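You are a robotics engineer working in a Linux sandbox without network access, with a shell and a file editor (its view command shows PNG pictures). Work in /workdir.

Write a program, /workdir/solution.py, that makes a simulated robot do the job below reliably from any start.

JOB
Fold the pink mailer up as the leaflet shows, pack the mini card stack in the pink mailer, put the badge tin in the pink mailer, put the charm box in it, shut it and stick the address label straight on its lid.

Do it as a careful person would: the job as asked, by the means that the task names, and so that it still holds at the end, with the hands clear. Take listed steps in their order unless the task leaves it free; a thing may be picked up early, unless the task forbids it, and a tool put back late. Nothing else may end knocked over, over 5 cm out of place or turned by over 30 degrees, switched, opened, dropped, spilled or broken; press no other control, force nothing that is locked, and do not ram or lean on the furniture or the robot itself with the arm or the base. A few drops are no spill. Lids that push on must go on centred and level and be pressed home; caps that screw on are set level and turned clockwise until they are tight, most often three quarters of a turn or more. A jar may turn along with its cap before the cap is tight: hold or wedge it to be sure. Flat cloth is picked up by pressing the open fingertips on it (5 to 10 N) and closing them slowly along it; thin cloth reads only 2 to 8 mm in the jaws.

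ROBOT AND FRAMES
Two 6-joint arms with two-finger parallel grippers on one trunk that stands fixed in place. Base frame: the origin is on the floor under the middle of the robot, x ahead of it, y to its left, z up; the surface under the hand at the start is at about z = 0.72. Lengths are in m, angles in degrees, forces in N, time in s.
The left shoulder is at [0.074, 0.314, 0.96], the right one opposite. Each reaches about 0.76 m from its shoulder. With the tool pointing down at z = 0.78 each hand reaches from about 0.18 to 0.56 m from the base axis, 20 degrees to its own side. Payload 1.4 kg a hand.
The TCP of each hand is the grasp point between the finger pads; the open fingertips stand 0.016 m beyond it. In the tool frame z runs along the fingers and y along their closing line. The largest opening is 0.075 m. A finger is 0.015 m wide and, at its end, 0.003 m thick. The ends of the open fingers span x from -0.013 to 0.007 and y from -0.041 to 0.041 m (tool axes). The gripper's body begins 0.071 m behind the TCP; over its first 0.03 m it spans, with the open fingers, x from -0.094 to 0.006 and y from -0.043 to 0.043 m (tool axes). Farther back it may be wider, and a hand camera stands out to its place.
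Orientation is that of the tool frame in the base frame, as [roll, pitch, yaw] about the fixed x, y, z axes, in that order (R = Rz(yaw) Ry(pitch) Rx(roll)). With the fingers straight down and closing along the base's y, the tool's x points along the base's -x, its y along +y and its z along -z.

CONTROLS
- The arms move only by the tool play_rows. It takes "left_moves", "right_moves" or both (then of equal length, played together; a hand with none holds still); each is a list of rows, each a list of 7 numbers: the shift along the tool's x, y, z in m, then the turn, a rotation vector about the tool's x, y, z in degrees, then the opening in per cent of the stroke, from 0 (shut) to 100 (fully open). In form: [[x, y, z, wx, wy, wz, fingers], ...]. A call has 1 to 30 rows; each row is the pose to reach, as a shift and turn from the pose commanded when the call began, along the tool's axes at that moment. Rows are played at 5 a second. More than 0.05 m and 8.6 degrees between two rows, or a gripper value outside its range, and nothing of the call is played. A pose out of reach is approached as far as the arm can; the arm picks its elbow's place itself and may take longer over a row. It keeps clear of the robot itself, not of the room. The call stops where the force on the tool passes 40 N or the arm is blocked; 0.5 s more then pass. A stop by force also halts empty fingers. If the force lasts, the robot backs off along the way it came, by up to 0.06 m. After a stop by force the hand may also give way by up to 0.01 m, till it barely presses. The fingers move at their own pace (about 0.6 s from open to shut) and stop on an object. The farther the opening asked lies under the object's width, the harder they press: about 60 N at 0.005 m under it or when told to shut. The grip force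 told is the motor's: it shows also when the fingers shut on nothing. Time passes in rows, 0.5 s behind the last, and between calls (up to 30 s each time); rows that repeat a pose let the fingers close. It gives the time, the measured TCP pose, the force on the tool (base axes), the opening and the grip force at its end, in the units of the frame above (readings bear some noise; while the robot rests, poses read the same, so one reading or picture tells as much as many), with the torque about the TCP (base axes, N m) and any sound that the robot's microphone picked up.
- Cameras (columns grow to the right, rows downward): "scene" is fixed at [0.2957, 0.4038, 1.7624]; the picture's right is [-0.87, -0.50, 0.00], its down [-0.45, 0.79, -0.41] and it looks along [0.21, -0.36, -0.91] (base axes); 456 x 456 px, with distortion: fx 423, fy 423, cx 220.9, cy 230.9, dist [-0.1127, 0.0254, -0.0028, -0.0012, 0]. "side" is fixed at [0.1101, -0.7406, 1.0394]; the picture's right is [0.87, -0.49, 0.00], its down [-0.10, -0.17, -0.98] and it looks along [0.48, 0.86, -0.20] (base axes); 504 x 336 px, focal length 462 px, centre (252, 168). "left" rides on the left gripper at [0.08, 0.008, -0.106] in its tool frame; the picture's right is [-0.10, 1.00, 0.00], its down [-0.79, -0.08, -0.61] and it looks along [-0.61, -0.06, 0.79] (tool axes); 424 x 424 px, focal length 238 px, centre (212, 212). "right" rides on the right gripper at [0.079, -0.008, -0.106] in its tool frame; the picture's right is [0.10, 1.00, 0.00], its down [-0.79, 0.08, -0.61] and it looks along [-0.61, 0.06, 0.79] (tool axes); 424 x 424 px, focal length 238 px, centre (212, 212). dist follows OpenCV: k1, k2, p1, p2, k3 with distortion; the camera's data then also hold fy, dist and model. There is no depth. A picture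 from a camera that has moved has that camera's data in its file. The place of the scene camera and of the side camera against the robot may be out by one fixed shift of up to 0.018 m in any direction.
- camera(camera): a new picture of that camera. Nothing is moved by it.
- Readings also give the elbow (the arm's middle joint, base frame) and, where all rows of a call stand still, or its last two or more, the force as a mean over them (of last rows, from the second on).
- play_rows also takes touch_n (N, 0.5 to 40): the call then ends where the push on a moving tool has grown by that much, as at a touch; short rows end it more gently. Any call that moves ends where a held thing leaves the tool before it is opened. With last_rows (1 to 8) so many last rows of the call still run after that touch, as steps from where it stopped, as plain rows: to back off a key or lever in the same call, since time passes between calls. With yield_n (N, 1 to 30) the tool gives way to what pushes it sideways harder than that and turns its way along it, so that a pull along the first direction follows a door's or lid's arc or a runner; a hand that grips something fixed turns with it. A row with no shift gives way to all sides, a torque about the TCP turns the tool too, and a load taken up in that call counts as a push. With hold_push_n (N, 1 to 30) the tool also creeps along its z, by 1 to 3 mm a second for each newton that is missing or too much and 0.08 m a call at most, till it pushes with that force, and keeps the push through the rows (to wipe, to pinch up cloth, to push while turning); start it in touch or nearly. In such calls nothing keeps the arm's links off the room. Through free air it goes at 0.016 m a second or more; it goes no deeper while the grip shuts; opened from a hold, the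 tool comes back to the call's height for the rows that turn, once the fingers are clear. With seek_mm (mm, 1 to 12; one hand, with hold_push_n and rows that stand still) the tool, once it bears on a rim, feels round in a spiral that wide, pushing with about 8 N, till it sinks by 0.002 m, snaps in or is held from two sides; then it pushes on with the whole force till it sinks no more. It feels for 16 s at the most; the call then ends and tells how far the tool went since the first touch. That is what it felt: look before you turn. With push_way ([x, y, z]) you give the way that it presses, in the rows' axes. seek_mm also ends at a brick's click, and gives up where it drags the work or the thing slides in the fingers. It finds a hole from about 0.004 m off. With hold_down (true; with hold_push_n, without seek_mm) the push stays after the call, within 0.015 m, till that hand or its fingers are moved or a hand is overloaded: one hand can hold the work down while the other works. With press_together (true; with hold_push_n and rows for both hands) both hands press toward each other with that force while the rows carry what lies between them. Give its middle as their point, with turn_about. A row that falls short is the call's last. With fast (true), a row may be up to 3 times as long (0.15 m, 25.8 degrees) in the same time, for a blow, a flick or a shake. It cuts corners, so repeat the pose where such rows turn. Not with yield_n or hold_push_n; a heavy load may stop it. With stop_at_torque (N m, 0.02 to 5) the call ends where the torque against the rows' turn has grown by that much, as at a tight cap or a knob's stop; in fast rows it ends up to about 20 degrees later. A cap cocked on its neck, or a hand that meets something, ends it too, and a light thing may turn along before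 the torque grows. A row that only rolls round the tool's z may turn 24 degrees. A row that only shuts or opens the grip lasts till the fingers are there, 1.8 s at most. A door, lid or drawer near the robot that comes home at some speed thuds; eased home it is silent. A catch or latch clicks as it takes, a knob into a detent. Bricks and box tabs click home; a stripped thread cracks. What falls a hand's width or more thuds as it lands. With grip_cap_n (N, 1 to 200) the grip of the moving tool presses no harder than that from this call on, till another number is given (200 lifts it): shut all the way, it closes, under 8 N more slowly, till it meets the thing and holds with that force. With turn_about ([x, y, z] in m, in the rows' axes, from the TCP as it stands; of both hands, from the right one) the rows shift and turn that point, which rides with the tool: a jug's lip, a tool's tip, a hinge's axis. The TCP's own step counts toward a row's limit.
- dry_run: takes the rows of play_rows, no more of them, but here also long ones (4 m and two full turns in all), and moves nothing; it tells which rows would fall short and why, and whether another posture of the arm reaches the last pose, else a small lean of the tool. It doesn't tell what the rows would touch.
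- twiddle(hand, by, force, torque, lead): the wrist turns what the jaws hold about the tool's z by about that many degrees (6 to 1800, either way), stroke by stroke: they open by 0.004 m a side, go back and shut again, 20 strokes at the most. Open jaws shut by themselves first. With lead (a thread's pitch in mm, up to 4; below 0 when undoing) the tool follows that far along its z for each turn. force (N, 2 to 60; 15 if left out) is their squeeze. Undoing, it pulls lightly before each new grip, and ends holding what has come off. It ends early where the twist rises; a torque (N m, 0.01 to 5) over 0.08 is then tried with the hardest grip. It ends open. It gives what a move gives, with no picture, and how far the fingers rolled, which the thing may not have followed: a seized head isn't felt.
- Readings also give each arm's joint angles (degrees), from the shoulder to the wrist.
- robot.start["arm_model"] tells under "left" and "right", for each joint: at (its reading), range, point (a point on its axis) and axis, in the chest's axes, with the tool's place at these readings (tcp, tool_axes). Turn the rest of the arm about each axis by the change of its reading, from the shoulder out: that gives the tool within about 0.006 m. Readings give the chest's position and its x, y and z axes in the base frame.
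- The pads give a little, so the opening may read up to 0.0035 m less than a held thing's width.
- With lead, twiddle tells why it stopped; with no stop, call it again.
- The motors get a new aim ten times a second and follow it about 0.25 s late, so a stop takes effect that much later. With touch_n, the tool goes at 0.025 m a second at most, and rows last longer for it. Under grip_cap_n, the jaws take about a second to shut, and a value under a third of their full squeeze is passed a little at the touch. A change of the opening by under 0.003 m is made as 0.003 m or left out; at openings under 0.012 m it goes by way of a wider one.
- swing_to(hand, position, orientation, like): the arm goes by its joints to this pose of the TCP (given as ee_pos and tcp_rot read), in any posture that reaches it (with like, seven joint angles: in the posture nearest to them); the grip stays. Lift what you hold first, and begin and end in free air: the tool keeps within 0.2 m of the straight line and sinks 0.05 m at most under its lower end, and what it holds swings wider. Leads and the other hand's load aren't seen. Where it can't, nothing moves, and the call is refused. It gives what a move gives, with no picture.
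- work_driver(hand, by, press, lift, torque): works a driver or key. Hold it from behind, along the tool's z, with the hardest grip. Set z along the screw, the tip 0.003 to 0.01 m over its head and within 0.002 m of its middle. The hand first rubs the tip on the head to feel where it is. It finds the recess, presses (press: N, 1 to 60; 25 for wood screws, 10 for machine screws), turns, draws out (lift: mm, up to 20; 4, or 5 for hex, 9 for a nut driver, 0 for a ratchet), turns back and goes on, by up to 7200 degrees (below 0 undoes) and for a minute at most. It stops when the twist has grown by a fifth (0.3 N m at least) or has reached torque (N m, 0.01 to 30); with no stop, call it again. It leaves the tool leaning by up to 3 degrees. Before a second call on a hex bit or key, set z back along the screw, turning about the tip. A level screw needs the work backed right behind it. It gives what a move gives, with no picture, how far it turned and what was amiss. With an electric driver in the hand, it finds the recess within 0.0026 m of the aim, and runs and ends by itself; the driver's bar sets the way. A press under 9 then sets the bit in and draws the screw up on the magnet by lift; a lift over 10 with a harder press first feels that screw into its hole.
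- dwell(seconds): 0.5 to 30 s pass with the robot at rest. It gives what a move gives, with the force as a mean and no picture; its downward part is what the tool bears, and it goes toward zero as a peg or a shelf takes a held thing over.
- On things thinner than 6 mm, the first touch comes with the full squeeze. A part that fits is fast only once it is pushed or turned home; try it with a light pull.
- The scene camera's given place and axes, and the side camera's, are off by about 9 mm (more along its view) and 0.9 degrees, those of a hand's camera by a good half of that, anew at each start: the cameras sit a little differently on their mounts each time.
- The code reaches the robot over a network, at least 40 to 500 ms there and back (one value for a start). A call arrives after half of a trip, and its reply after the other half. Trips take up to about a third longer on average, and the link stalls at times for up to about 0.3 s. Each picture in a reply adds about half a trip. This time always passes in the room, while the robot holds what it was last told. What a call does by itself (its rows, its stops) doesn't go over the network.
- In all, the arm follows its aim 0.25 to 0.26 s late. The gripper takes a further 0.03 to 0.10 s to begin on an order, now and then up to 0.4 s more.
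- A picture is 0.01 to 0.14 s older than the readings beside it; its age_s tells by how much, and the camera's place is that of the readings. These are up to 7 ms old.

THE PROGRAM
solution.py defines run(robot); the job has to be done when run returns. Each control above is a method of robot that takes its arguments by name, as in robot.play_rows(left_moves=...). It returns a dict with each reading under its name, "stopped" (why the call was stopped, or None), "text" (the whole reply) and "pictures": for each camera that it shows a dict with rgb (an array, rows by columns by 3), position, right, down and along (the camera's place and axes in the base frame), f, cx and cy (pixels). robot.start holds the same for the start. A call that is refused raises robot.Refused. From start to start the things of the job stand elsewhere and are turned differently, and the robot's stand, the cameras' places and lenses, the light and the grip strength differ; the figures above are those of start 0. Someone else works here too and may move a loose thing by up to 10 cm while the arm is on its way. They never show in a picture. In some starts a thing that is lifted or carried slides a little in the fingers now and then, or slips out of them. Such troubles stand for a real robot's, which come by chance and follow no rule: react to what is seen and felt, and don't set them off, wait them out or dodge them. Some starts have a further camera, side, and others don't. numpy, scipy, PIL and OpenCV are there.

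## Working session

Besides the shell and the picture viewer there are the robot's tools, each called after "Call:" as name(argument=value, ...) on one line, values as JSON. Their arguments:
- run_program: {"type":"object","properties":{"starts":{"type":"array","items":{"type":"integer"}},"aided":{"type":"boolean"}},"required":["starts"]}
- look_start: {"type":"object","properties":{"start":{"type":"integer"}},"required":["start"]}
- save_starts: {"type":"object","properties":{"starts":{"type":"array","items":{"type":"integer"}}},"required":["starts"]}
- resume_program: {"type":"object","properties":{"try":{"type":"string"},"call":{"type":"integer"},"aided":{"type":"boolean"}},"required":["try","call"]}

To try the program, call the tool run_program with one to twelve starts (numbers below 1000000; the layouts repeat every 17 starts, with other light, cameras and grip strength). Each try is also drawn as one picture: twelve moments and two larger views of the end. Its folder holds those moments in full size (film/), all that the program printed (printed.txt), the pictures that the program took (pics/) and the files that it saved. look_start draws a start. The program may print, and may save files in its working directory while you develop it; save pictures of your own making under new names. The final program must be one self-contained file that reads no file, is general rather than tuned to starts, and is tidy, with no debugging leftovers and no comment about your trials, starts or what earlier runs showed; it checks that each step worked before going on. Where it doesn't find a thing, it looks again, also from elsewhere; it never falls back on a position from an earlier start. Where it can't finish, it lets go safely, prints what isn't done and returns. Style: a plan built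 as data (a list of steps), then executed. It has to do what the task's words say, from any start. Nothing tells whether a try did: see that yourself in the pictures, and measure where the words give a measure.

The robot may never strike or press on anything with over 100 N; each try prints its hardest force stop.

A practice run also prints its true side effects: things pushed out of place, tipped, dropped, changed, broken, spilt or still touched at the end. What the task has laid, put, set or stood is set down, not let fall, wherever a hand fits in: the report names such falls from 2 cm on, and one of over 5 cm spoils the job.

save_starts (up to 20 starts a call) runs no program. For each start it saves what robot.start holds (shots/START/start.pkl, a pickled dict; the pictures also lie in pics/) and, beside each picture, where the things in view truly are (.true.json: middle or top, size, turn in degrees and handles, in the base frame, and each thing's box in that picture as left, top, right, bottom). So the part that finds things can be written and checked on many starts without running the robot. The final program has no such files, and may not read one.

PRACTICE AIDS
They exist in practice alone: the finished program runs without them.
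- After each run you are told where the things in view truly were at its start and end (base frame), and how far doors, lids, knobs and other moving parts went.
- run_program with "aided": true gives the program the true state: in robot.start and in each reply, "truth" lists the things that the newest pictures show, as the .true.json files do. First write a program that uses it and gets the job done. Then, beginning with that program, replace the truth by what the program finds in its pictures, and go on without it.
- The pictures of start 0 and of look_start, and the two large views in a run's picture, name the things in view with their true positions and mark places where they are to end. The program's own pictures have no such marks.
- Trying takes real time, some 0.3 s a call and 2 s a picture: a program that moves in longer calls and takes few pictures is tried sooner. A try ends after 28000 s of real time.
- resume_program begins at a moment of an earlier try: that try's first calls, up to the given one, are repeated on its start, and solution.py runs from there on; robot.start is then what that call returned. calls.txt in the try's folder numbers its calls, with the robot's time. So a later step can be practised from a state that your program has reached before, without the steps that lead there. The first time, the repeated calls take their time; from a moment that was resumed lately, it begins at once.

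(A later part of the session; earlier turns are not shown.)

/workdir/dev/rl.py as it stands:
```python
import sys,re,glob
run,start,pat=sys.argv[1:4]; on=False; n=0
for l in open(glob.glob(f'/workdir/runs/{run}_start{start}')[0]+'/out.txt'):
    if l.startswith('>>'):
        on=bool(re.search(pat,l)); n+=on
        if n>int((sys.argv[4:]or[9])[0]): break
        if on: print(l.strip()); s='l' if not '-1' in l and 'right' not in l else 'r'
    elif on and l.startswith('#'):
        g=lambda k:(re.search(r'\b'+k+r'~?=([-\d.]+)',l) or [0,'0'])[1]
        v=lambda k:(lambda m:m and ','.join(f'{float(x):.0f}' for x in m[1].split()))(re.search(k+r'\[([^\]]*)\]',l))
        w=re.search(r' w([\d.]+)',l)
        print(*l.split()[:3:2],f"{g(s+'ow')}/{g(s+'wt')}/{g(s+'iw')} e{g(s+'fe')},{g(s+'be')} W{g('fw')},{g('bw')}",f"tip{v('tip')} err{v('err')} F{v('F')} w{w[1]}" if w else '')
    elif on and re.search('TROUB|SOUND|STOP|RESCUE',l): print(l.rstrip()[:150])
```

```bash
cd /workdir; cat src/b_arm.py src/c_cell.py
```

```text
# ---------------------------------------------------------------- the arms

JOINTS = [0, 1, 3, 4, 5, 6]
JOINT_RANGE = np.array([[-148, -88, 2, -88, 2, -118], [173, 118, 175, 88, 178, 118]], float)
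JOINT_STIFFNESS = vec(80, 80, 80, 20, 20, 20) * 1000 * np.pi / 180
JOINT_FRICTION = vec(0.27, 0.68, 0.42, 0.4, 0.5, 0.4)
JOINT_SAG = vec(0, 0.025, 0.076, 0.464, 0.229, 0) / 1000
JOINT_PLAY = vec(0, 0.12, 0.08, 0.15, 0.33, 0)
UPPER_ARM, FOREARM, WRIST, TOOL = vec(0, 0, 264), vec(245, 0, 60), vec(74, 0, 0), vec(44, 0, 166.4)
OPEN = 75.0
MOST_LAG = 85.0     # a little more, and the robot takes the arm for blocked
FINGERTIP = vec(1, 0, 16)
BEAM = Block(shift(55, 0, 825), (215, 800, 68))

FREE = np.zeros(6)
Way = namedtuple("Way", "pose grip force", defaults=(None, FREE))


def wrench(force, offset=(0, 0, 0)):
    """A force that acts this far from the middle of the fingertips, and its moment about that."""
    return np.concatenate(np.broadcast_arrays(force, np.cross(offset, force)), -1)


def gripper_balls(opening, side):
    """Centres and radii of balls that fill the gripper."""
    finger = [(5.5 - 0.14 * h, 16 - h, 1.5 + 0.14 * h) for h in (2, 6, 10.5, 16, 22.5, 30, 39, 50, 63)]
    finger += [(-4.5, 14, 1.6), (-12, 2, 2), (-20, -12, 2.5), (-28, -25, 3), (-52, -37, 3), (-80, -46, 3), (-90, -53, 4),
               (-14, -25, 5), (-25, -40, 7), (-50, -49, 6)]
    balls = [(x, s * (opening / 2 + r), z, r) for x, z, r in finger for s in (1, -1)]
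    balls += [(x, y, -69, 15) for x in (-7, -32, -56, -81) for y in (-30, 0, 30)]
    balls += [(-44, 0, -110, 31), (-44, 0, -140, 31), (85, 8 * side, -111, 18)]
    balls += [(x, 8 * side, 0.16 * x - 123.6, 8) for x in (-4, 13, 30, 46, 61)]
    balls = np.array(balls, float)
    return balls[:, :3], balls[:, 3]


ARM_BALLS = {4: vec((0, 0, 0, 33), (0, 0, 34, 33), (4, 0, 68, 32)),
             3: vec((2, -12, 2, 43), (0, 14, 0, 38), (48, 0, 58, 35), (48, 0, 0, 38)),
             2: vec((40, 0, 40, 44), (78, 0, 55, 38), (120, 0, 57, 34), (160, 0, 60, 36), (205, 0, 62, 40)),
             1: vec((0, 0, 260, 52), (0, 0, 205, 38), (0, 0, 160, 38), (0, 0, 115, 38))}
ARM_RADII = np.concatenate([balls[:, 3] for balls in ARM_BALLS.values()])
BEHIND_TIP = np.r_[FINGERTIP[2] - gripper_balls(0, 1)[0][:, 2], np.full(len(ARM_RADII), 200.0), 0]
EMPTY = vec(-44, 0, -120, 1)


class Arm:
    """One arm: its kinematics as read and as calibrated, and what it was last told."""

    def __init__(self, side, start):
        self.side, self.name = side, SIDE[side]
        self.foot = shift(*1000 * np.add(start["chest position"], start["arm_model"][self.name]["point"][0]))
        self.foot[2, 3] = 1000 * start["chest position"][2]
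        self.signs = vec(-side, 1, 1, 1, side, -side)
        self.errors = np.zeros(18)      # joint offsets, the foot's pose, the camera's pose on the tool
        self.burden = EMPTY             # the centre and the radius of a ball round what the hand carries
        self.read(start)
        self.lens = inv(self.reading) @ camera_pose(start["pictures"][self.name])
        self.command, self.aim = self.reading, self.joints
        self.grip, self.force, self.drift = min(OPEN, self.width), FREE, np.zeros(6)

    def read(self, reply):
        self.reading = shift(*1000 * np.array(reply[self.name + "_ee_pos"]))
        self.reading[:3, :3] = Rotation.from_euler("xyz", reply[self.name + "_tcp_rot"], degrees=True).as_matrix()
        self.joints = self.inverse(self.reading)[0]
        self.width = 1000 * reply[self.name + "_grip_width"]
        self.load = np.array(reply[self.name + "_contact_force"])

    def links(self, joints):
        """Frames of the six links and of the tool, as the motors reckon them."""
        a = np.moveaxis((joints - vec(0, 0, 90, 0, 90, 0)) * self.signs, -1, 0)
        frames = [self.foot @ turn(2, a[0])]
        for offset, axis, angle in zip((vec(20, 0, 0), UPPER_ARM, FOREARM, WRIST, np.zeros(3)), (1, 1, 1, 2, 0), a[1:]):
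            frames.append(frames[-1] @ shift(*offset) @ turn(axis, angle))
        return frames + [frames[-1] @ turn(1, 90) @ shift(*TOOL)]

    def inverse(self, pose):
        """Joint angles for tool poses as the motors reckon them, and how far these stay inside the arm's range."""
        wrist = inv(self.foot) @ pose @ shift(*-TOOL) @ turn(1, -90)
        swing = atan(wrist[..., 1, 3], wrist[..., 0, 3])
        m = turn(2, -swing) @ wrist
        pitch = atan(-m[..., 2, 0], m[..., 0, 0])
        pitch = np.where(pitch < -120, pitch + 360, pitch)
        out, up = m[..., 0, 3] - 20 - WRIST[0] * cos(pitch), m[..., 2, 3] + WRIST[0] * sin(pitch)
        upper, fore, span = UPPER_ARM[2], np.linalg.norm(FOREARM), np.hypot(out, up)
        bend = np.degrees(np.arccos(np.clip((span ** 2 - upper ** 2 - fore ** 2) / (2 * upper * fore), -1, 1)))
        shoulder = atan(out, up) - atan(fore * sin(bend), upper + fore * cos(bend))
        elbow = bend - atan(FOREARM[0], FOREARM[2])
        joints = np.stack([swing, shoulder, elbow, pitch - shoulder - elbow,
                           np.degrees(np.arcsin(np.clip(m[..., 1, 0], -1, 1))), atan(-m[..., 1, 2], m[..., 1, 1])], -1)
        joints = joints * self.signs + vec(0, 0, 90, 0, 90, 0)
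        room = np.minimum(joints - JOINT_RANGE[0], JOINT_RANGE[1] - joints)
        room[..., 4] -= 12
        return joints, np.minimum(room.min(-1), np.minimum(bend - 18, (upper + fore - span) / 2))

    def torques(self, frames, point, force, first=6):
        """Joint torques of a force and moment at a point that the joints before `first` carry."""
        arms = np.stack([f[..., :3, 3] for f in frames[:6]], -2)
        axes = np.stack([f[..., :3, axis] for f, axis in zip(frames, (2, 1, 1, 1, 2, 0))], -2)
        moments = np.cross(point[..., None, :] - arms, force[..., None, :3]) + force[..., None, 3:]
        return (axes * moments).sum(-1) * self.signs * (np.arange(6) < first)

    def sag(self, joints, force=FREE):
        """How far the links hang off their motors under their own weight while the tool pushes with this force."""
        f = self.links(joints)
        masses = [(1, UPPER_ARM / 2, 1.3), (2, FOREARM / 2, 0.9), (3, WRIST / 2, 0.45),
                  (6, vec(-44, 0, -170), 0.35), (6, vec(-35, 0, -90), 0.6)]
        weight = sum(self.torques(f, apply(f[i], at), wrench(vec(0, 0, -9.81 * kg)), min(i + 1, 6)) for i, at, kg in masses)
        weight = weight - self.torques(f, apply(f[6], FINGERTIP), force)
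        return JOINT_SAG * weight + JOINT_PLAY * np.tanh(weight / 100)

    def mounting(self):
        return self.foot @ pose_of(self.errors[6:12]) @ inv(self.foot)

    def true_lens(self):
        return shift(*self.errors[12:15]) @ self.lens @ pose_of(np.r_[0, 0, 0, self.errors[15:]])

    def true_links(self, joints, force=FREE):
        return [self.mounting() @ f for f in self.links(joints + self.errors[:6] + self.sag(joints, force))]

    def solve(self, pose):
        """Motor angles that truly bring the tool to these poses, and their room to the limits."""
        joints, room = self.inverse(inv(self.mounting()) @ pose)
        joints = joints - self.errors[:6] - self.sag(joints)
        return joints, np.minimum(room, np.minimum(joints - JOINT_RANGE[0], JOINT_RANGE[1] - joints).min(-1))

    @property
    def pose(self):
        return self.true_links(self.joints, self.force)[-1]

    @property
    def target(self):
        return self.true_links(self.aim)[-1]

    def balls(self, links, opening):
        centres, radii = gripper_balls(opening, self.side)
        parts = [apply(links[6], centres)] + [apply(links[i], balls[:, :3]) for i, balls in ARM_BALLS.items()]
        return np.concatenate(parts + [apply(links[6], self.burden[None, :3])], -2), np.r_[radii, ARM_RADII, self.burden[3]]

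    def strained(self, joints, force):
        """The motors' aim that makes the soft joints stand at these angles and push with this force."""
        if not np.any(force):
            return joints
        frames = self.links(joints)
        bend = self.torques(frames, apply(frames[6], FINGERTIP), force) / JOINT_STIFFNESS
        return joints + bend + self.sag(joints) - self.sag(joints, force)

    def lag(self, joints, force):
        """How far the tool stays behind its command while it pushes with this force."""
        return np.linalg.norm((self.links(self.strained(joints, force))[-1] - self.links(joints)[-1])[..., :3, 3], axis=-1)

    def compensated(self, joints, force):
        """The pose to command for these angles and this force, with a lead for the joints' friction."""
        force = force * MOST_LAG / max(self.lag(joints, force), MOST_LAG)
        self.drift = np.clip(self.drift + (joints - self.aim) / 0.15, -1, 1)
        self.aim, self.force = joints, force
        aim = self.strained(joints, force) + JOINT_FRICTION * self.drift
        return self.links(np.clip(aim, JOINT_RANGE[0] + 0.5, JOINT_RANGE[1] - 0.5))[-1]
# ---------------------------------------------------------------- moving

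Stage = namedtuple("Stage", "poses opening mailer touches cost force other", defaults=((), 0.0, FREE, None))
ALONE = ()
ATTITUDES = np.concatenate([attitude(*grid(range(0, 360, 20), np.arange(count) * 360 / count, [lean]))
                            for lean, count in ((0, 1), (12, 6), (24, 12), (36, 16), (48, 18), (60, 22), (70, 24), (80, 24))])
UP = vec(0, 0, 1)
PARK = {s: shift(270, s * 520, 950) @ attitude(s * 20) for s in SIDE}


def pick(stage, index):
    """A stage reduced to some of its variants."""
    return stage._replace(**{field: np.asarray(getattr(stage, field))[index] for field, depth in (("poses", 2), ("cost", 0), ("force", 1))
                             if np.ndim(getattr(stage, field)) > depth})


def picks(stages, indices):
    return [pick(stage, index) for stage, index in zip(stages, indices)]


def ways_of(stages):
    return [Way(stage.poses, stage.opening, stage.force) for stage in stages]


def placed(attitudes, point, tool_point=FINGERTIP):
    """Tool poses with these attitudes that put a point of the tool at a point of the room."""
    poses = np.array(attitudes)
    poses[..., :3, 3] = point - poses[..., :3, :3] @ tool_point
    return poses


def apart(points, centres, radii):
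    """How far each point lies from the nearest of some balls."""
    squares = (points ** 2).sum(-1)[..., None] + (centres ** 2).sum(-1) - 2 * points @ centres.T
    return (np.sqrt(np.abs(squares)) - radii).min(-1)


class Cell:
    """The robot and what is known of the things round it."""

    def __init__(self, robot):
        self.robot = robot
        self.arms = {side: Arm(side, robot.start) for side in SIDE}
        self.mailer = None
        self.station = None     # the place that suits the present work best
        self.blocks = {}        # what the arms keep clear of
        self.places = {}        # where the other things were last seen
        self.packed = {}        # where the things lie in the mailer, in its frame
        self.carried = None     # the hand that carries a thing, and the stages in which it took it
        self.locked = set()     # the sides whose walls have clicked home
        self.casts = {}         # each camera's colour cast
        self.scene_error = np.zeros(6)
        self.sounds = []
        self.effort = 0.0       # what speaks against the move that was planned last
        self.caution = 0.0      # added to the distance that the arms keep from the robot itself

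    def call(self, control, **arguments):
        reply = getattr(self.robot, control)(**arguments)
        if "time_s" in reply:
            for arm in self.arms.values():
                arm.read(reply)
        self.sounds += [reply["sound"]] if reply.get("sound") else []
        return reply

    def wait(self, seconds):
        self.call("dwell", seconds=seconds)

    def anchor(self, side):
        """Make the commanded pose the one where the hand is, after a call that did not run to its end."""
        arm = self.arms[side]
        arm.command, arm.aim, arm.force, arm.drift = arm.reading, arm.joints, FREE, np.zeros(6)
        try:
            self.call("swing_to", hand=arm.name, position=(arm.command[:3, 3] / 1000).tolist(),
                      orientation=Rotation.from_matrix(arm.command[:3, :3]).as_euler("xyz", degrees=True).tolist())
        except self.robot.Refused:
            pass

    def play(self, tracks, **options):
        """Play, for one hand or both, lists of (joint angles, opening, force)."""
        count = max(map(len, tracks.values()))
        limit = vec(49, 8.4) * (3 if options.get("fast") else 1)
        last = {side: self.arms[side].command for side in tracks}
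        rows = []
        for i in range(count):
            steps, grips = {}, {}
            for side, track in tracks.items():
                joints, grips[side], force = track[min(i, len(track) - 1)]
                steps[side] = six_of(inv(last[side]) @ self.arms[side].compensated(joints, force))
            parts = int(max(np.linalg.norm(s.reshape(2, 3), axis=1) @ np.diag(1 / limit) @ e for s in steps.values() for e in np.eye(2))) + 1
            rows += [{side: (last[side] @ pose_of(steps[side] * (k + 1) / parts), grips[side]) for side in tracks} for k in range(parts)]
            last = {side: pose for side, (pose, _) in rows[-1].items()}
        for chunk in (rows[i:i + 30] for i in range(0, len(rows), 30)):
            moves = {}
            for side in tracks:
                arm = self.arms[side]
                moves[arm.name + "_moves"] = [[*(six_of(inv(arm.command) @ row[side][0]) / (1000, 1000, 1000, 1, 1, 1)).tolist(),
                                               float(row[side][1] * 100 / OPEN)] for row in chunk]
            reply = self.call("play_rows", **moves, **options)
            for side, (pose, grip) in chunk[-1].items():
                self.arms[side].command, self.arms[side].grip = pose, grip
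            if reply["stopped"] or any("out of reach" in key for key in reply):
                for side in SIDE if reply["stopped"] else tracks:
                    self.anchor(side)
                if reply["stopped"]:
                    raise Trouble(f"a move ended early ({reply['stopped']})")
                self.caution = min(self.caution + 10, 30)
                raise OutOfReach("a move fell short")

    def track(self, side, ways, pace, after=()):
        """Rows along straight lines through the ways, `pace` millimetres apart at most, from here or after other rows."""
        arm = self.arms[side]
        joints, grip, force = after[-1] if after else (arm.aim, arm.grip, arm.force)
        pose, rows = arm.true_links(joints)[-1], []
        for way in ways:
            goal = pose if way.pose is None else way.pose
            step = six_of(shift(*-FINGERTIP) @ inv(pose) @ goal @ shift(*FINGERTIP))
            push = way.force - force
            count = int(max(np.linalg.norm(step[:3]) / pace, np.linalg.norm(step[3:]) / min(0.9 * pace, 24), np.linalg.norm(push[:3]) / 5) + 0.999) or 1
            new_grip = grip if way.grip is None else way.grip
            for share in np.arange(1, count + 1) / count:
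                joints, room = arm.solve(pose @ about(FINGERTIP, pose_of(step * share)))
                if room < -3:
                    raise Trouble(f"the {arm.name} hand cannot reach along its way")
                rows.append((joints, new_grip if new_grip < grip else grip + (new_grip - grip) * share, force + push * share))
            pose, grip, force = goal, new_grip, force + push
        return rows

    def move(self, side, *ways, pace=10, rest=0, **options):
        rows = self.track(side, ways, pace)
        self.play({side: rows + rows[-1:] * rest}, **options)

    def margins(self, side, joints, stage, at_least=-np.inf):
        """By how much the arm keeps the distance that it should from each thing, for one posture or several."""
        arm, other = self.arms[side], self.arms[-side]
        centres, radii = arm.balls(arm.true_links(joints), stage.opening)
        aimed = arm.balls(arm.links(arm.strained(joints, stage.force)), stage.opening)[0]
        gaps = {"table": (centres[..., 2] - TABLE, np.clip(0.2 * (BEHIND_TIP - 30), -6, 12)),
                "beam": (np.minimum(BEAM.distance(centres), BEAM.distance(aimed) - self.caution), 18)}
        gaps.update({name: (block.distance(centres), np.clip(BEHIND_TIP / 2, 8, 22))
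                     for name, block in self.blocks.items() if name not in stage.touches})
        if stage.other is not ALONE:
            theirs, opening, force = stage.other or (other.aim, other.grip, other.force)
            gaps["other arm"] = (np.minimum(apart(centres, *other.balls(other.true_links(theirs), opening)),
                                            apart(aimed, *other.balls(other.links(other.strained(theirs, force)), opening))
                                            - self.caution), np.where(BEHIND_TIP < 200, 16, 26))
        if stage.mailer is not None:
            fingers = BEHIND_TIP < 75
            gap = np.empty(centres.shape[:-1])
            gap[..., fingers] = stage.mailer.distance(centres[..., fingers, :], stage.touches)
            gap[..., ~fingers] = stage.mailer.distance(centres[..., ~fingers, :])
            gaps["mailer"] = (gap + 7 * np.minimum(gap - radii, 0), np.clip(0.25 * (BEHIND_TIP - 14), -3, 14))
        return {name: (gap - radii - np.maximum(wanted, at_least)).min(-1) * (2 if name in ("beam", "other arm") else 1)
                for name, (gap, wanted) in gaps.items()}

    def rate(self, side, stage):
        """Joint angles of a stage's poses, and what speaks against each of them (infinite where it is impossible)."""
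        joints, room = self.arms[side].solve(stage.poses)
        cost = np.where(room > 1, stage.cost + np.maximum(9 - room, 0) ** 2 / 10, np.inf)
        possible = np.flatnonzero(np.isfinite(cost))
        for among in (possible[i:i + 150] for i in range(0, len(possible), 150)):
            some = pick(stage, among)
            short = np.maximum(-np.array(list(self.margins(side, joints[among], some).values())), 0)
            cost[among] += np.where(short.max(0) < 12, (short ** 2).sum(0) / 4, np.inf) + (self.arms[side].lag(joints[among], some.force) / 65) ** 4
        return joints, cost

    def rate_alike(self, side, stages):
        """Like `rate` for the last of some stages, but with the worst cost of the same variant in any of them."""
        solved = [self.arms[side].solve(stage.poses) for stage in stages]
        total = np.where(np.min([room for _, room in solved], axis=0) > 1, 0, np.inf)
        for (before, _), (after, _) in zip(solved, solved[1:]):
            total[np.abs(after - before).max(1) > 100] = np.inf
        for stage in stages:
            among = np.flatnonzero(np.isfinite(total))
            if len(among):
                total[among] = np.maximum(total[among], self.rate(side, pick(stage, among))[1])
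        return solved[-1][0], total

    def choose(self, side, stages):
        """Of several variants of a move, each given as one pose in every stage, the one that keeps clearest."""
        return picks(stages, self.thread(side, stages, len(stages) - 1))

    def thread(self, side, stages, alike=0):
        """Which pose to take from each stage, so that the arm keeps clear and moves least on the way through them.

        The first `alike` stages take the same variant as the one that follows them.
        """
        layers, total, before = [], np.zeros(1), None
        for stage in stages[alike:]:
            joints, cost = self.rate_alike(side, stages[:alike + 1]) if before is None else self.rate(side, stage)
            among = np.flatnonzero(np.isfinite(cost))
            if not len(among):
                raise Trouble(f"no clear way for the {SIDE[side]} hand")
            joints = joints[among]
            step = np.zeros((len(among), 1))
            if before is not None:
                step = ((joints ** 2).sum(1)[:, None] + (before ** 2).sum(1) - 2 * joints @ before.T) / 250
            sums = np.where(step < 25, step + step ** 2 / 20, np.inf) + total
            layers.append((among, sums.argmin(1)))
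            total, before = sums.min(1) + cost[among], joints
            if not np.isfinite(total).any():
                raise Trouble(f"no smooth way for the {SIDE[side]} hand")
        index, chosen, self.effort = total.argmin(), [], total.min()
        for among, previous in layers[::-1]:
            chosen.insert(0, among[index])
            index = previous[index]
        return chosen[:1] * alike + chosen

    def follow(self, side, stages, **options):
        self.move(side, *ways_of(stages), **options)

    def route(self, side, goal, opening):
        """Corners of a path, straight in the joints, that keeps clear of everything."""
        arm = self.arms[side]
        start = arm.aim

        def margins(joints):
            return np.min(list(self.margins(side, joints, Stage(None, opening, self.mailer), 14).values()), axis=0)

        def advance(a, b):
            """The share of the way from a to b that is clear; less room will do near the path's two ends."""
            shares = np.linspace(0, 1, int(np.abs(b - a).max() / 2.5) + 2)
            path = a + np.outer(shares, b - a)
            need = np.min([np.full(len(path), 4.0)] + [m - 2 + 0.4 * np.abs(path - end).max(1) for end, m in ends], axis=0)
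            blocked = np.flatnonzero(margins(path) < need)
            return shares[max(blocked[0] - 2, 0)] if len(blocked) else 1.0

        def grow(tree, toward, most):
            branch = min(tree, key=lambda nodes: np.linalg.norm(nodes[-1] - toward))
            step = toward - branch[-1]
            step *= min(1, most / (np.linalg.norm(step) + 1e-6))
            share = advance(branch[-1], branch[-1] + step)
            if share:
                tree.append(branch + [branch[-1] + share * step])
            return share

        ends = list(zip((start, goal), margins(np.array([start, goal]))))
        trees, random = ([[start]], [[goal]]), np.random.default_rng(0)
        anchors = np.array([start, goal, (start + goal) / 2, arm.solve(PARK[side])[0]])
        joined = grow(trees[0], goal, np.inf) == 1
        for i in range(1500):
            if joined:
                break
            sample = anchors[random.integers(4)] + random.normal(size=6) * random.uniform(5, 35) + vec(0, -12, 0, 0, 0, 0)
            if grow(trees[i % 2], np.clip(sample, JOINT_RANGE[0] + (5, 5, 10, 5, 15, 5), JOINT_RANGE[1] - (5, 5, 5, 5, 15, 5)), 40):
                joined = grow(trees[1 - i % 2], trees[i % 2][-1][-1], np.inf) == 1
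        if not joined:
            raise Trouble(f"no free path for the {arm.name} hand")
        nodes = trees[0][-1] + trees[1][-1][-2::-1]
        corners = [nodes.pop(0)]
        while nodes:
            skipped = next((i for i in range(len(nodes) - 1, 0, -1) if advance(corners[-1], nodes[i]) == 1), 0)
            corners.append(nodes[skipped])
            nodes = nodes[skipped + 1:]
        return corners

    def travel(self, side, pose, grip=None, pace=12, tries=3):
        """Go through free air to a pose."""
        arm = self.arms[side]
        grip = arm.grip if grip is None else grip
        corners = self.route(side, arm.solve(pose)[0], max(grip, arm.grip))
        rows = []
        for a, b in zip(corners, corners[1:]):
            count = int(np.linalg.norm((b - a) * (1.5, 1.5, 1.5, 1, 1, 0.8)) / pace) + 2
            shares = np.arange(1, count + 1) / count
            rows += [(a + (b - a) * share, grip, FREE) for share in 0.5 * shares + 0.25 * (1 - cos(180 * shares))]
        try:
            self.play({side: rows}, fast=True)
            if np.linalg.norm((arm.reading - arm.command)[:3, 3]) > 35:
                self.anchor(side)
                raise OutOfReach(f"the {arm.name} hand has not arrived")
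        except OutOfReach:
            if tries == 1:
                raise
            self.travel(side, pose, grip, pace, tries - 1)

    def park(self, side):
        if np.abs(self.arms[side].target - PARK[side]).max() > 5:
            self.travel(side, PARK[side])
```

```bash
cd /workdir; python3 dev/rl.py 050 5 'roll' 40 | cut -c1-260 | head -60
```

```text
>> roll the left inner wall in
#409 in 43/1.3/1.3 e90,91 W88,88 tip-18,191,67 err-2,1,-2 F-3,2,2 w12.0
#411 roll 89/3.5/2.8 e90,91 W88,88 tip-17,101,93 err-1,-2,0 F-2,2,1 w26.0
#413 roll 90/13/11 e90,91 W88,88 tip-16,94,90 err-0,-3,2 F3,1,-1 w40.9
#415 roll 90/31/13 e90,91 W88,88 tip-15,85,78 err1,-5,3 F-1,2,4 w57.9
#417 roll 90/52/13 e90,91 W88,88 tip-15,76,67 err1,-5,3 F1,1,3 w55.0
#419 roll 90/80/11 e90,91 W88,88 tip-15,75,57 err1,1,-0 F-0,2,3 w38.1
#421 roll 90/99/21 e90,90 W88,88 tip-16,77,46 err0,1,-2 F-1,2,4 w31.0
   STOP #422 stopped in row 3 (left hand): the held thing left the tool; the commanded pose is now the measured one []
   TROUBLE a move ended early (stopped in row 3 (left hand): the held thing left the tool; the commanded pose is now the measured one)
#424 then 90/99/39 e90,90 W88,88 
   RESCUE {'lwt': (28, 56.5), 'liw': (44, 18.4)}
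>> roll the left inner wall in
   TROUBLE the arms cannot get at the work
#448 then 51/56/18 e89,89 W82,87 
>> roll the left inner wall in
#478 in 51/60/19 e89,89 W88,86 tip-17,131,70 err-1,1,-2 F-2,1,2 w60.3
#480 roll 91/67/18 e94,93 W87,86 tip-11,72,82 err5,-3,15 F-7,7,9 w42.1
#482 roll 91/67/18 e96,94 W87,86 tip-12,71,82 err4,-3,15 F-3,8,5 w42.1
#484 roll 91/67/18 e96,94 W87,86 tip-12,70,82 err4,-4,15 F-3,6,8 w42.1
#486 roll 91/70/18 e97,95 W87,86 tip-10,71,82 err6,-4,17 F-6,8,13 w42.0
#488 roll 91/76/18 e101,97 W87,86 tip-8,70,80 err8,-4,25 F-7,8,15 w37.8
#490 roll 91/82/18 e102,97 W87,86 tip-7,71,77 err9,-5,28 F-8,9,19 w31.6
#492 roll 91/83/18 e103,98 W87,86 tip-6,72,74 err10,-5,34 F-9,7,19 w26.8
#494 roll 91/90/18 e104,98 W87,86 tip-6,75,70 err10,-6,39 F-10,6,19 w19.1
#496 roll 91/91/17 e104,98 W87,86 tip-6,78,68 err10,-7,42 F-9,5,21 w10.3
#498 pinch 91/94/14 e102,97 W87,86 tip-5,81,68 err11,-4,42 F-8,3,18 w0.0
#500 pinch 91/95/14 e100,97 W87,86 tip-3,81,68 err13,-4,42 F-8,3,28 w0.0
#502 pinch 91/96/14 e99,97 W87,86 tip-2,82,67 err14,-2,42 F-10,4,36 w0.0
#504 pinch 91/96/14 e99,96 W87,86 tip-2,82,67 err14,-2,42 F-9,3,36 w0.0
#506 open 90/96/14 e90,90 W87,86 tip-4,68,68 err12,-16,42 F-6,0,15 w26.1
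   RESCUE {'liw': (63, 18.5)}
   TROUBLE it has not come out as it should
#513 then 62/66/18 e90,87 W82,85 
#515 END 62/66/18 e90,87 W82,85 
```

```bash
cd /workdir; for s in 6 14 12 18; do echo "== $s"; python3 dev/rl.py 050 $s 'roll' 40 | cut -c1-200 | head -22; done; grep -n "CHECKPOINT" runs/050_start{5,6,12,14}/out.txt | grep -E "straighten|raise the left"; ls runs/050_start6/pics | tail -50 | tr '\n' ' '
```

```text
== 6
>> roll the left inner wall in
#409 in 43/1.3/1.3 e92,89 W88,87 tip-18,190,67 err-2,-1,-1 F-2,1,2 w12.0
#411 roll 89/3.6/2.9 e92,89 W88,87 tip-18,101,94 err-2,-2,1 F-3,2,1 w25.9
#413 roll 90/12/10 e92,90 W88,87 tip-17,95,89 err-1,-2,1 F1,2,0 w40.7
#415 roll 90/28/13 e92,90 W88,87 tip-16,86,80 err-0,-4,4 F-0,1,4 w57.5
#417 roll 90/50/13 e92,90 W88,87 tip-16,76,68 err-0,-6,4 F1,1,5 w54.6
#419 roll 90/80/11 e92,91 W88,87 tip-16,74,57 err0,-0,-0 F-2,4,4 w37.7
#421 roll 90/99/14 e92,91 W88,87 tip-16,75,48 err0,-0,-0 F1,2,5 w32.8
#423 roll 90/99/40 e92,90 W88,87 tip-16,78,41 err1,-0,2 F0,2,5 w26.6
#425 roll 90/99/61 e90,90 W88,87 tip-15,81,36 err1,1,6 F-3,6,7 w18.3
#427 roll 90/99/61 e90,90 W88,87 tip-16,81,36 err0,-4,10 F-3,6,9 w17.4
#429 pinch 90/98/62 e90,89 W88,87 tip-16,82,36 err1,-4,11 F-3,5,9 w18.1
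#431 pinch 90/98/62 e89,89 W88,87 tip-14,78,36 err3,-7,11 F-0,2,18 w18.1
#433 pinch 90/98/62 e89,89 W88,87 tip-14,78,36 err3,-8,10 F-1,2,25 w18.1
#435 pinch 90/94/68 e90,90 W88,87 tip-14,78,36 err4,-8,10 F-2,3,26 w16.9
#437 open 89/98/62 e89,89 W88,87 tip-16,82,28 err2,-4,4 F-0,1,2 w26.7
   RESCUE {'liw': (64, 38.4)}
   TROUBLE it has not come out as it should
#444 then 57/61/38 e89,89 W82,85 
   RESCUE {'lwt': (31, 57.6)}
>> roll the left inner wall in
#466 in 52/58/38 e89,89 W88,87 tip-19,116,63 err-2,1,-1 F-1,1,0 w61.5
== 14
>> roll the left inner wall in
#414 in 41/1.2/1.3 e93,92 W88,88 tip-17,194,64 err-1,-0,-2 F-2,1,2 w12.0
#416 roll 88/3.6/2.9 e93,92 W88,88 tip-17,102,92 err-1,-1,0 F-2,3,0 w25.9
#418 roll 90/11/9.0 e93,92 W88,88 tip-16,95,90 err0,-2,3 F2,0,-0 w40.8
#420 roll 90/29/13 e93,92 W88,88 tip-14,86,78 err2,-4,2 F-2,2,4 w57.7
#422 roll 90/50/12 e93,92 W88,88 tip-14,76,67 err2,-5,3 F1,1,3 w54.7
#424 roll 90/77/11 e93,93 W88,88 tip-14,74,57 err2,-0,-0 F-2,5,3 w37.9
#426 roll 90/99/14 e93,93 W88,88 tip-14,75,48 err2,-0,-1 F-1,2,5 w33.0
#428 roll 90/99/41 e93,92 W88,88 tip-14,77,40 err2,0,0 F-2,3,4 w26.8
#430 roll 90/99/60 e92,92 W88,88 tip-14,81,37 err2,1,6 F-2,5,10 w17.9
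#432 roll 90/99/61 e91,91 W88,88 tip-13,82,36 err3,-3,11 F-4,5,11 w17.2
#434 pinch 90/99/61 e90,90 W88,88 tip-13,82,36 err3,-3,11 F-3,4,9 w17.8
#436 pinch 90/98/62 e90,90 W88,88 tip-11,82,37 err4,-3,12 F-2,3,20 w17.8
#438 pinch 90/98/62 e89,89 W88,88 tip-9,80,30 err6,-4,5 F-2,1,24 w20.7
#440 pinch 90/92/70 e90,90 W88,88 tip-9,79,31 err7,-5,5 F-3,2,27 w19.1
#442 open 89/90/66 e89,89 W88,88 tip-13,79,28 err3,-5,3 F-1,0,2 w25.8
   RESCUE {'liw': (65, 39.0)}
   TROUBLE it has not come out as it should
#449 then 52/58/39 e89,89 W83,87 
   RESCUE {'lwt': (25, 57.9)}
>> roll the left inner wall in
#472 in 52/58/39 e89,89 W88,88 tip-17,118,62 err-1,1,-2 F-2,2,1 w61.7
== 12
>> roll the left inner wall in
#428 in 40/1.2/1.3 e94,84 W87,89 tip-21,196,62 err-5,2,-2 F-2,1,1 w12.0
#430 roll 89/3.7/3.0 e94,89 W87,89 tip-18,102,94 err-1,-0,2 F-2,2,1 w26.0
#432 roll 90/13/10 e94,90 W87,89 tip-18,95,89 err-2,-1,2 F-3,3,0 w40.8
#434 roll 90/32/13 e94,90 W87,89 tip-16,86,78 err-0,-3,3 F-2,2,3 w57.9
#436 roll 90/55/12 e94,90 W87,89 tip-16,77,66 err-0,-4,2 F-1,1,3 w54.9
#438 roll 90/87/10 e94,90 W87,89 tip-17,76,55 err-1,2,-3 F-0,3,2 w37.9
#440 roll 90/99/22 e93,90 W87,89 tip-17,77,47 err-1,2,-1 F-3,4,7 w31.3
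#442 roll 90/99/44 e92,90 W87,87 tip-16,80,41 err-0,3,2 F-2,4,4 w25.6
#444 roll 90/98/61 e91,90 W87,87 tip-16,83,38 err-0,3,7 F-4,5,9 w18.3
#446 roll 90/98/62 e89,89 W87,87 tip-17,83,38 err-1,-2,12 F-2,8,10 w17.3
#448 pinch 90/98/62 e89,89 W87,87 tip-17,83,38 err-0,-2,12 F-2,4,9 w18.0
#450 pinch 89/98/63 e89,89 W87,87 tip-14,82,38 err2,-3,13 F-2,3,20 w18.0
#452 pinch 89/98/63 e89,89 W87,87 tip-14,82,32 err2,-3,7 F-1,1,28 w19.3
#454 pinch 90/92/70 e90,90 W87,87 tip-15,82,32 err2,-3,7 F-0,4,29 w18.1
#456 open 89/94/62 e89,89 W87,87 tip-15,80,30 err1,-5,5 F-1,-1,1 w26.0
   RESCUE {'liw': (65, 38.7)}
   TROUBLE it has not come out as it should
#463 then 55/60/39 e88,84 W82,87 
>> roll the left inner wall in
#485 in 50/58/39 e88,85 W87,89 tip-18,120,62 err-2,2,-1 F-1,2,1 w61.6
#487 roll 90/58/39 e94,94 W87,89 tip-13,70,78 err3,-4,24 F-6,13,15 w43.9
== 18
>> roll the left inner wall in
   RESCUE {'rfe': (83, 74.7)}
#498 in 42/1.3/1.3 e94,92 W89,87 tip-19,194,65 err-2,2,-2 F-2,0,1 w12.0
#500 roll 90/3.4/2.8 e94,92 W88,87 tip-16,101,92 err0,-2,-1 F-2,1,1 w25.6
#502 roll 90/13/10 e94,92 W88,87 tip-17,96,86 err-1,-1,-1 F4,0,0 w40.3
#504 roll 90/32/13 e94,92 W88,87 tip-16,88,76 err-0,-2,0 F-1,3,2 w57.1
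#506 roll 90/56/13 e94,92 W88,87 tip-16,79,64 err-0,-2,-1 F1,1,3 w57.1
#508 roll 90/89/10 e94,93 W88,87 tip-16,76,52 err0,2,-5 F-2,4,4 w38.2
#510 roll 90/99/22 e94,93 W88,87 tip-15,78,46 err1,2,-3 F-2,4,5 w31.5
#512 roll 90/99/43 e94,92 W89,87 tip-15,80,39 err2,2,-1 F-2,4,5 w26.8
#514 roll 90/98/61 e93,91 W89,87 tip-14,84,36 err2,3,5 F-4,6,9 w18.5
#516 roll 90/98/62 e92,90 W89,87 tip-14,84,35 err2,-1,10 F-3,7,10 w17.5
#518 pinch 90/98/62 e91,89 W89,87 tip-14,84,35 err2,-2,10 F-3,4,8 w18.5
#520 pinch 89/98/63 e91,89 W88,87 tip-12,82,36 err5,-4,10 F-2,2,18 w18.6
#522 pinch 89/98/63 e91,89 W88,87 tip-10,80,32 err6,-6,6 F-2,2,23 w20.0
#524 pinch 90/90/73 e90,90 W88,87 tip-10,79,32 err6,-6,6 F-1,4,24 w18.5
#526 open 89/88/69 e89,89 W89,87 tip-13,83,31 err4,-3,5 F-2,1,3 w26.1
   RESCUE {'liw': (66, 40.6)}
   TROUBLE it has not come out as it should
#533 then 54/59/41 e89,89 W81,86 
   RESCUE {'lwt': (32, 57.5)}
>> roll the left inner wall in
runs/050_start5/out.txt:283:CHECKPOINT #395 t813 raise the left outer wall
runs/050_start5/out.txt:289:CHECKPOINT #404 t830 straighten the back wall
runs/050_start5/out.txt:314:CHECKPOINT #446 t896 straighten the back wall
runs/050_start5/out.txt:370:CHECKPOINT #466 t940 straighten the back wall
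runs/050_start6/out.txt:286:CHECKPOINT #395 t938 raise the left outer wall
runs/050_start6/out.txt:292:CHECKPOINT #404 t957 straighten the back wall
runs/050_start6/out.txt:327:CHECKPOINT #461 t1059 straighten the back wall
runs/050_start6/out.txt:372:CHECKPOINT #534 t1197 straighten the back wall
runs/050_start12/out.txt:280:CHECKPOINT #402 t822 raise the left outer wall
runs/050_start12/out.txt:300:CHECKPOINT #423 t864 straighten the back wall
runs/050_start12/out.txt:335:CHECKPOINT #480 t946 straighten the back wall
runs/050_start12/out.txt:364:CHECKPOINT #532 t1018 straighten the back wall
runs/050_start14/out.txt:277:CHECKPOINT #386 t870 raise the left outer wall
runs/050_start14/out.txt:298:CHECKPOINT #409 t922 straighten the back wall
runs/050_start14/out.txt:333:CHECKPOINT #467 t1018 straighten the back wall
runs/050_start14/out.txt:358:CHECKPOINT #511 t1091 straighten the back wall
554_right.json 554_right.png 558_left.json 558_left.png 564_scene.json 564_scene.png 567_right.json 567_right.png 570_right.json 570_right.png 574_left.json 574_left.png 577_scene.json 577_scene.png 582_left.json 582_left.png 584_left.json 584_left.png 586_scene.json 586_scene.png 588_scene.json 588_scene.png 590_scene.json 590_scene.png 592_scene.json 592_scene.png 594_scene.json 594_scene.png 596_scene.json 596_scene.png 598_scene.json 598_scene.png 600_scene.json 600_scene.png 602_scene.json 602_scene.png 604_scene.json 604_scene.png 606_scene.json 606_scene.png 608_scene.json 608_scene.png 610_scene.json 610_scene.png 612_left.json 612_left.png 619_left.json 619_left.png 621_scene.json 621_scene.png 
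```

```bash
cd /workdir; cat dev/r2.py
```

```text
"""r2.py case... ; case = python dict args: mu,peak,my,dy,dz,W,ch,G,hoist"""
import sys,os,io,contextlib,re; sys.path.insert(0,os.path.dirname(os.path.abspath(__file__)))
from multiprocessing import Pool
def one(case):
    k=dict(l=6,mu=.7,peak=.15,my=1,dy=0,dz=0,W=(89,86),ch=((44,82),(0,7),(0,7)),G={},hoist=0,side=1,film=0,pose=(.4,-.056,6.6),log=None); k.update(eval('dict(%s)'%case))
    os.environ.update(PEAK=str(k['peak']),MY=str(k['my']))
    from loc2 import Sim,program,np
    s=Sim(k['l'],pose=k['pose'],mu_table=.45,mu_finger=k['mu']); G=program('6','x_dev.py'); G.update(k['G']); s.filming=k['film']; s.log=k['log']
    G['say']=print if k.get('say') else lambda *a: None; c=G['CELL']=G['Dev'](s); G['find_everything'](c); c.station=G['SQUARE']; side=k['side']; p='lr'[side<0]
    ch=((0,7),(0,7),(0,7)) if k['hoist'] else k['ch']
    s.set(fw=(k['W'][0],140),bw=(k['W'][1],140),rfe=88,rbe=88,lfe=88,lbe=88,llw=-3,**dict(zip((p+'ow',p+'wt',p+'iw'),ch))); c.wait(1); c.cheat()
    def look(c,*a,**kw): c.cheat(); c.mailer=c.mailer.folded({},c.mailer.pose@G['shift'](0,side*k['dy'],k['dz'])) if c.arms[-side].force.any() else c.mailer
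    G['look']=look; o=[]; S=G['SIDE'][side]
    def trace(tag,*a):
        A=s.ang(); o.append('/'.join('%.0f'%A[S+x] for x in(' outer wall',' wall top',' inner wall'))+('*' if c.sounds else '')+(' e%.0f'%e if (e:=max(A[S+' front ear'],A[S+' back ear']))>95 else ''))
    c.trace=trace; A=s.ang(); o.append('W%.0f,%.0f'%(A['front wall'],A['back wall']))
    try:
        if k['hoist']: G['raise_side'](c,side); o.append('|'); G['straighten_back'](c,side); o.append('W%.0f'%s.ang()['back wall'])
        G['roll_in'](c,side)
    except G['Trouble'] as e: o.append(str(e)[:50])
    A=s.ang(); t=s.truth()[0]; o.append('W%.0f,%.0f mv%.0f'%(A['front wall'],A['back wall'],1000*np.hypot(t['centre'][0]-k['pose'][0],t['centre'][1]-k['pose'][1])))
    if s.film: s.sheet('/workdir/v/a.png')
    return f'{case:28s} '+' '.join(o)
if __name__=='__main__':
    with Pool(2) as p:
        for r in p.imap(one,sys.argv[1:]): print(r,flush=True)
```

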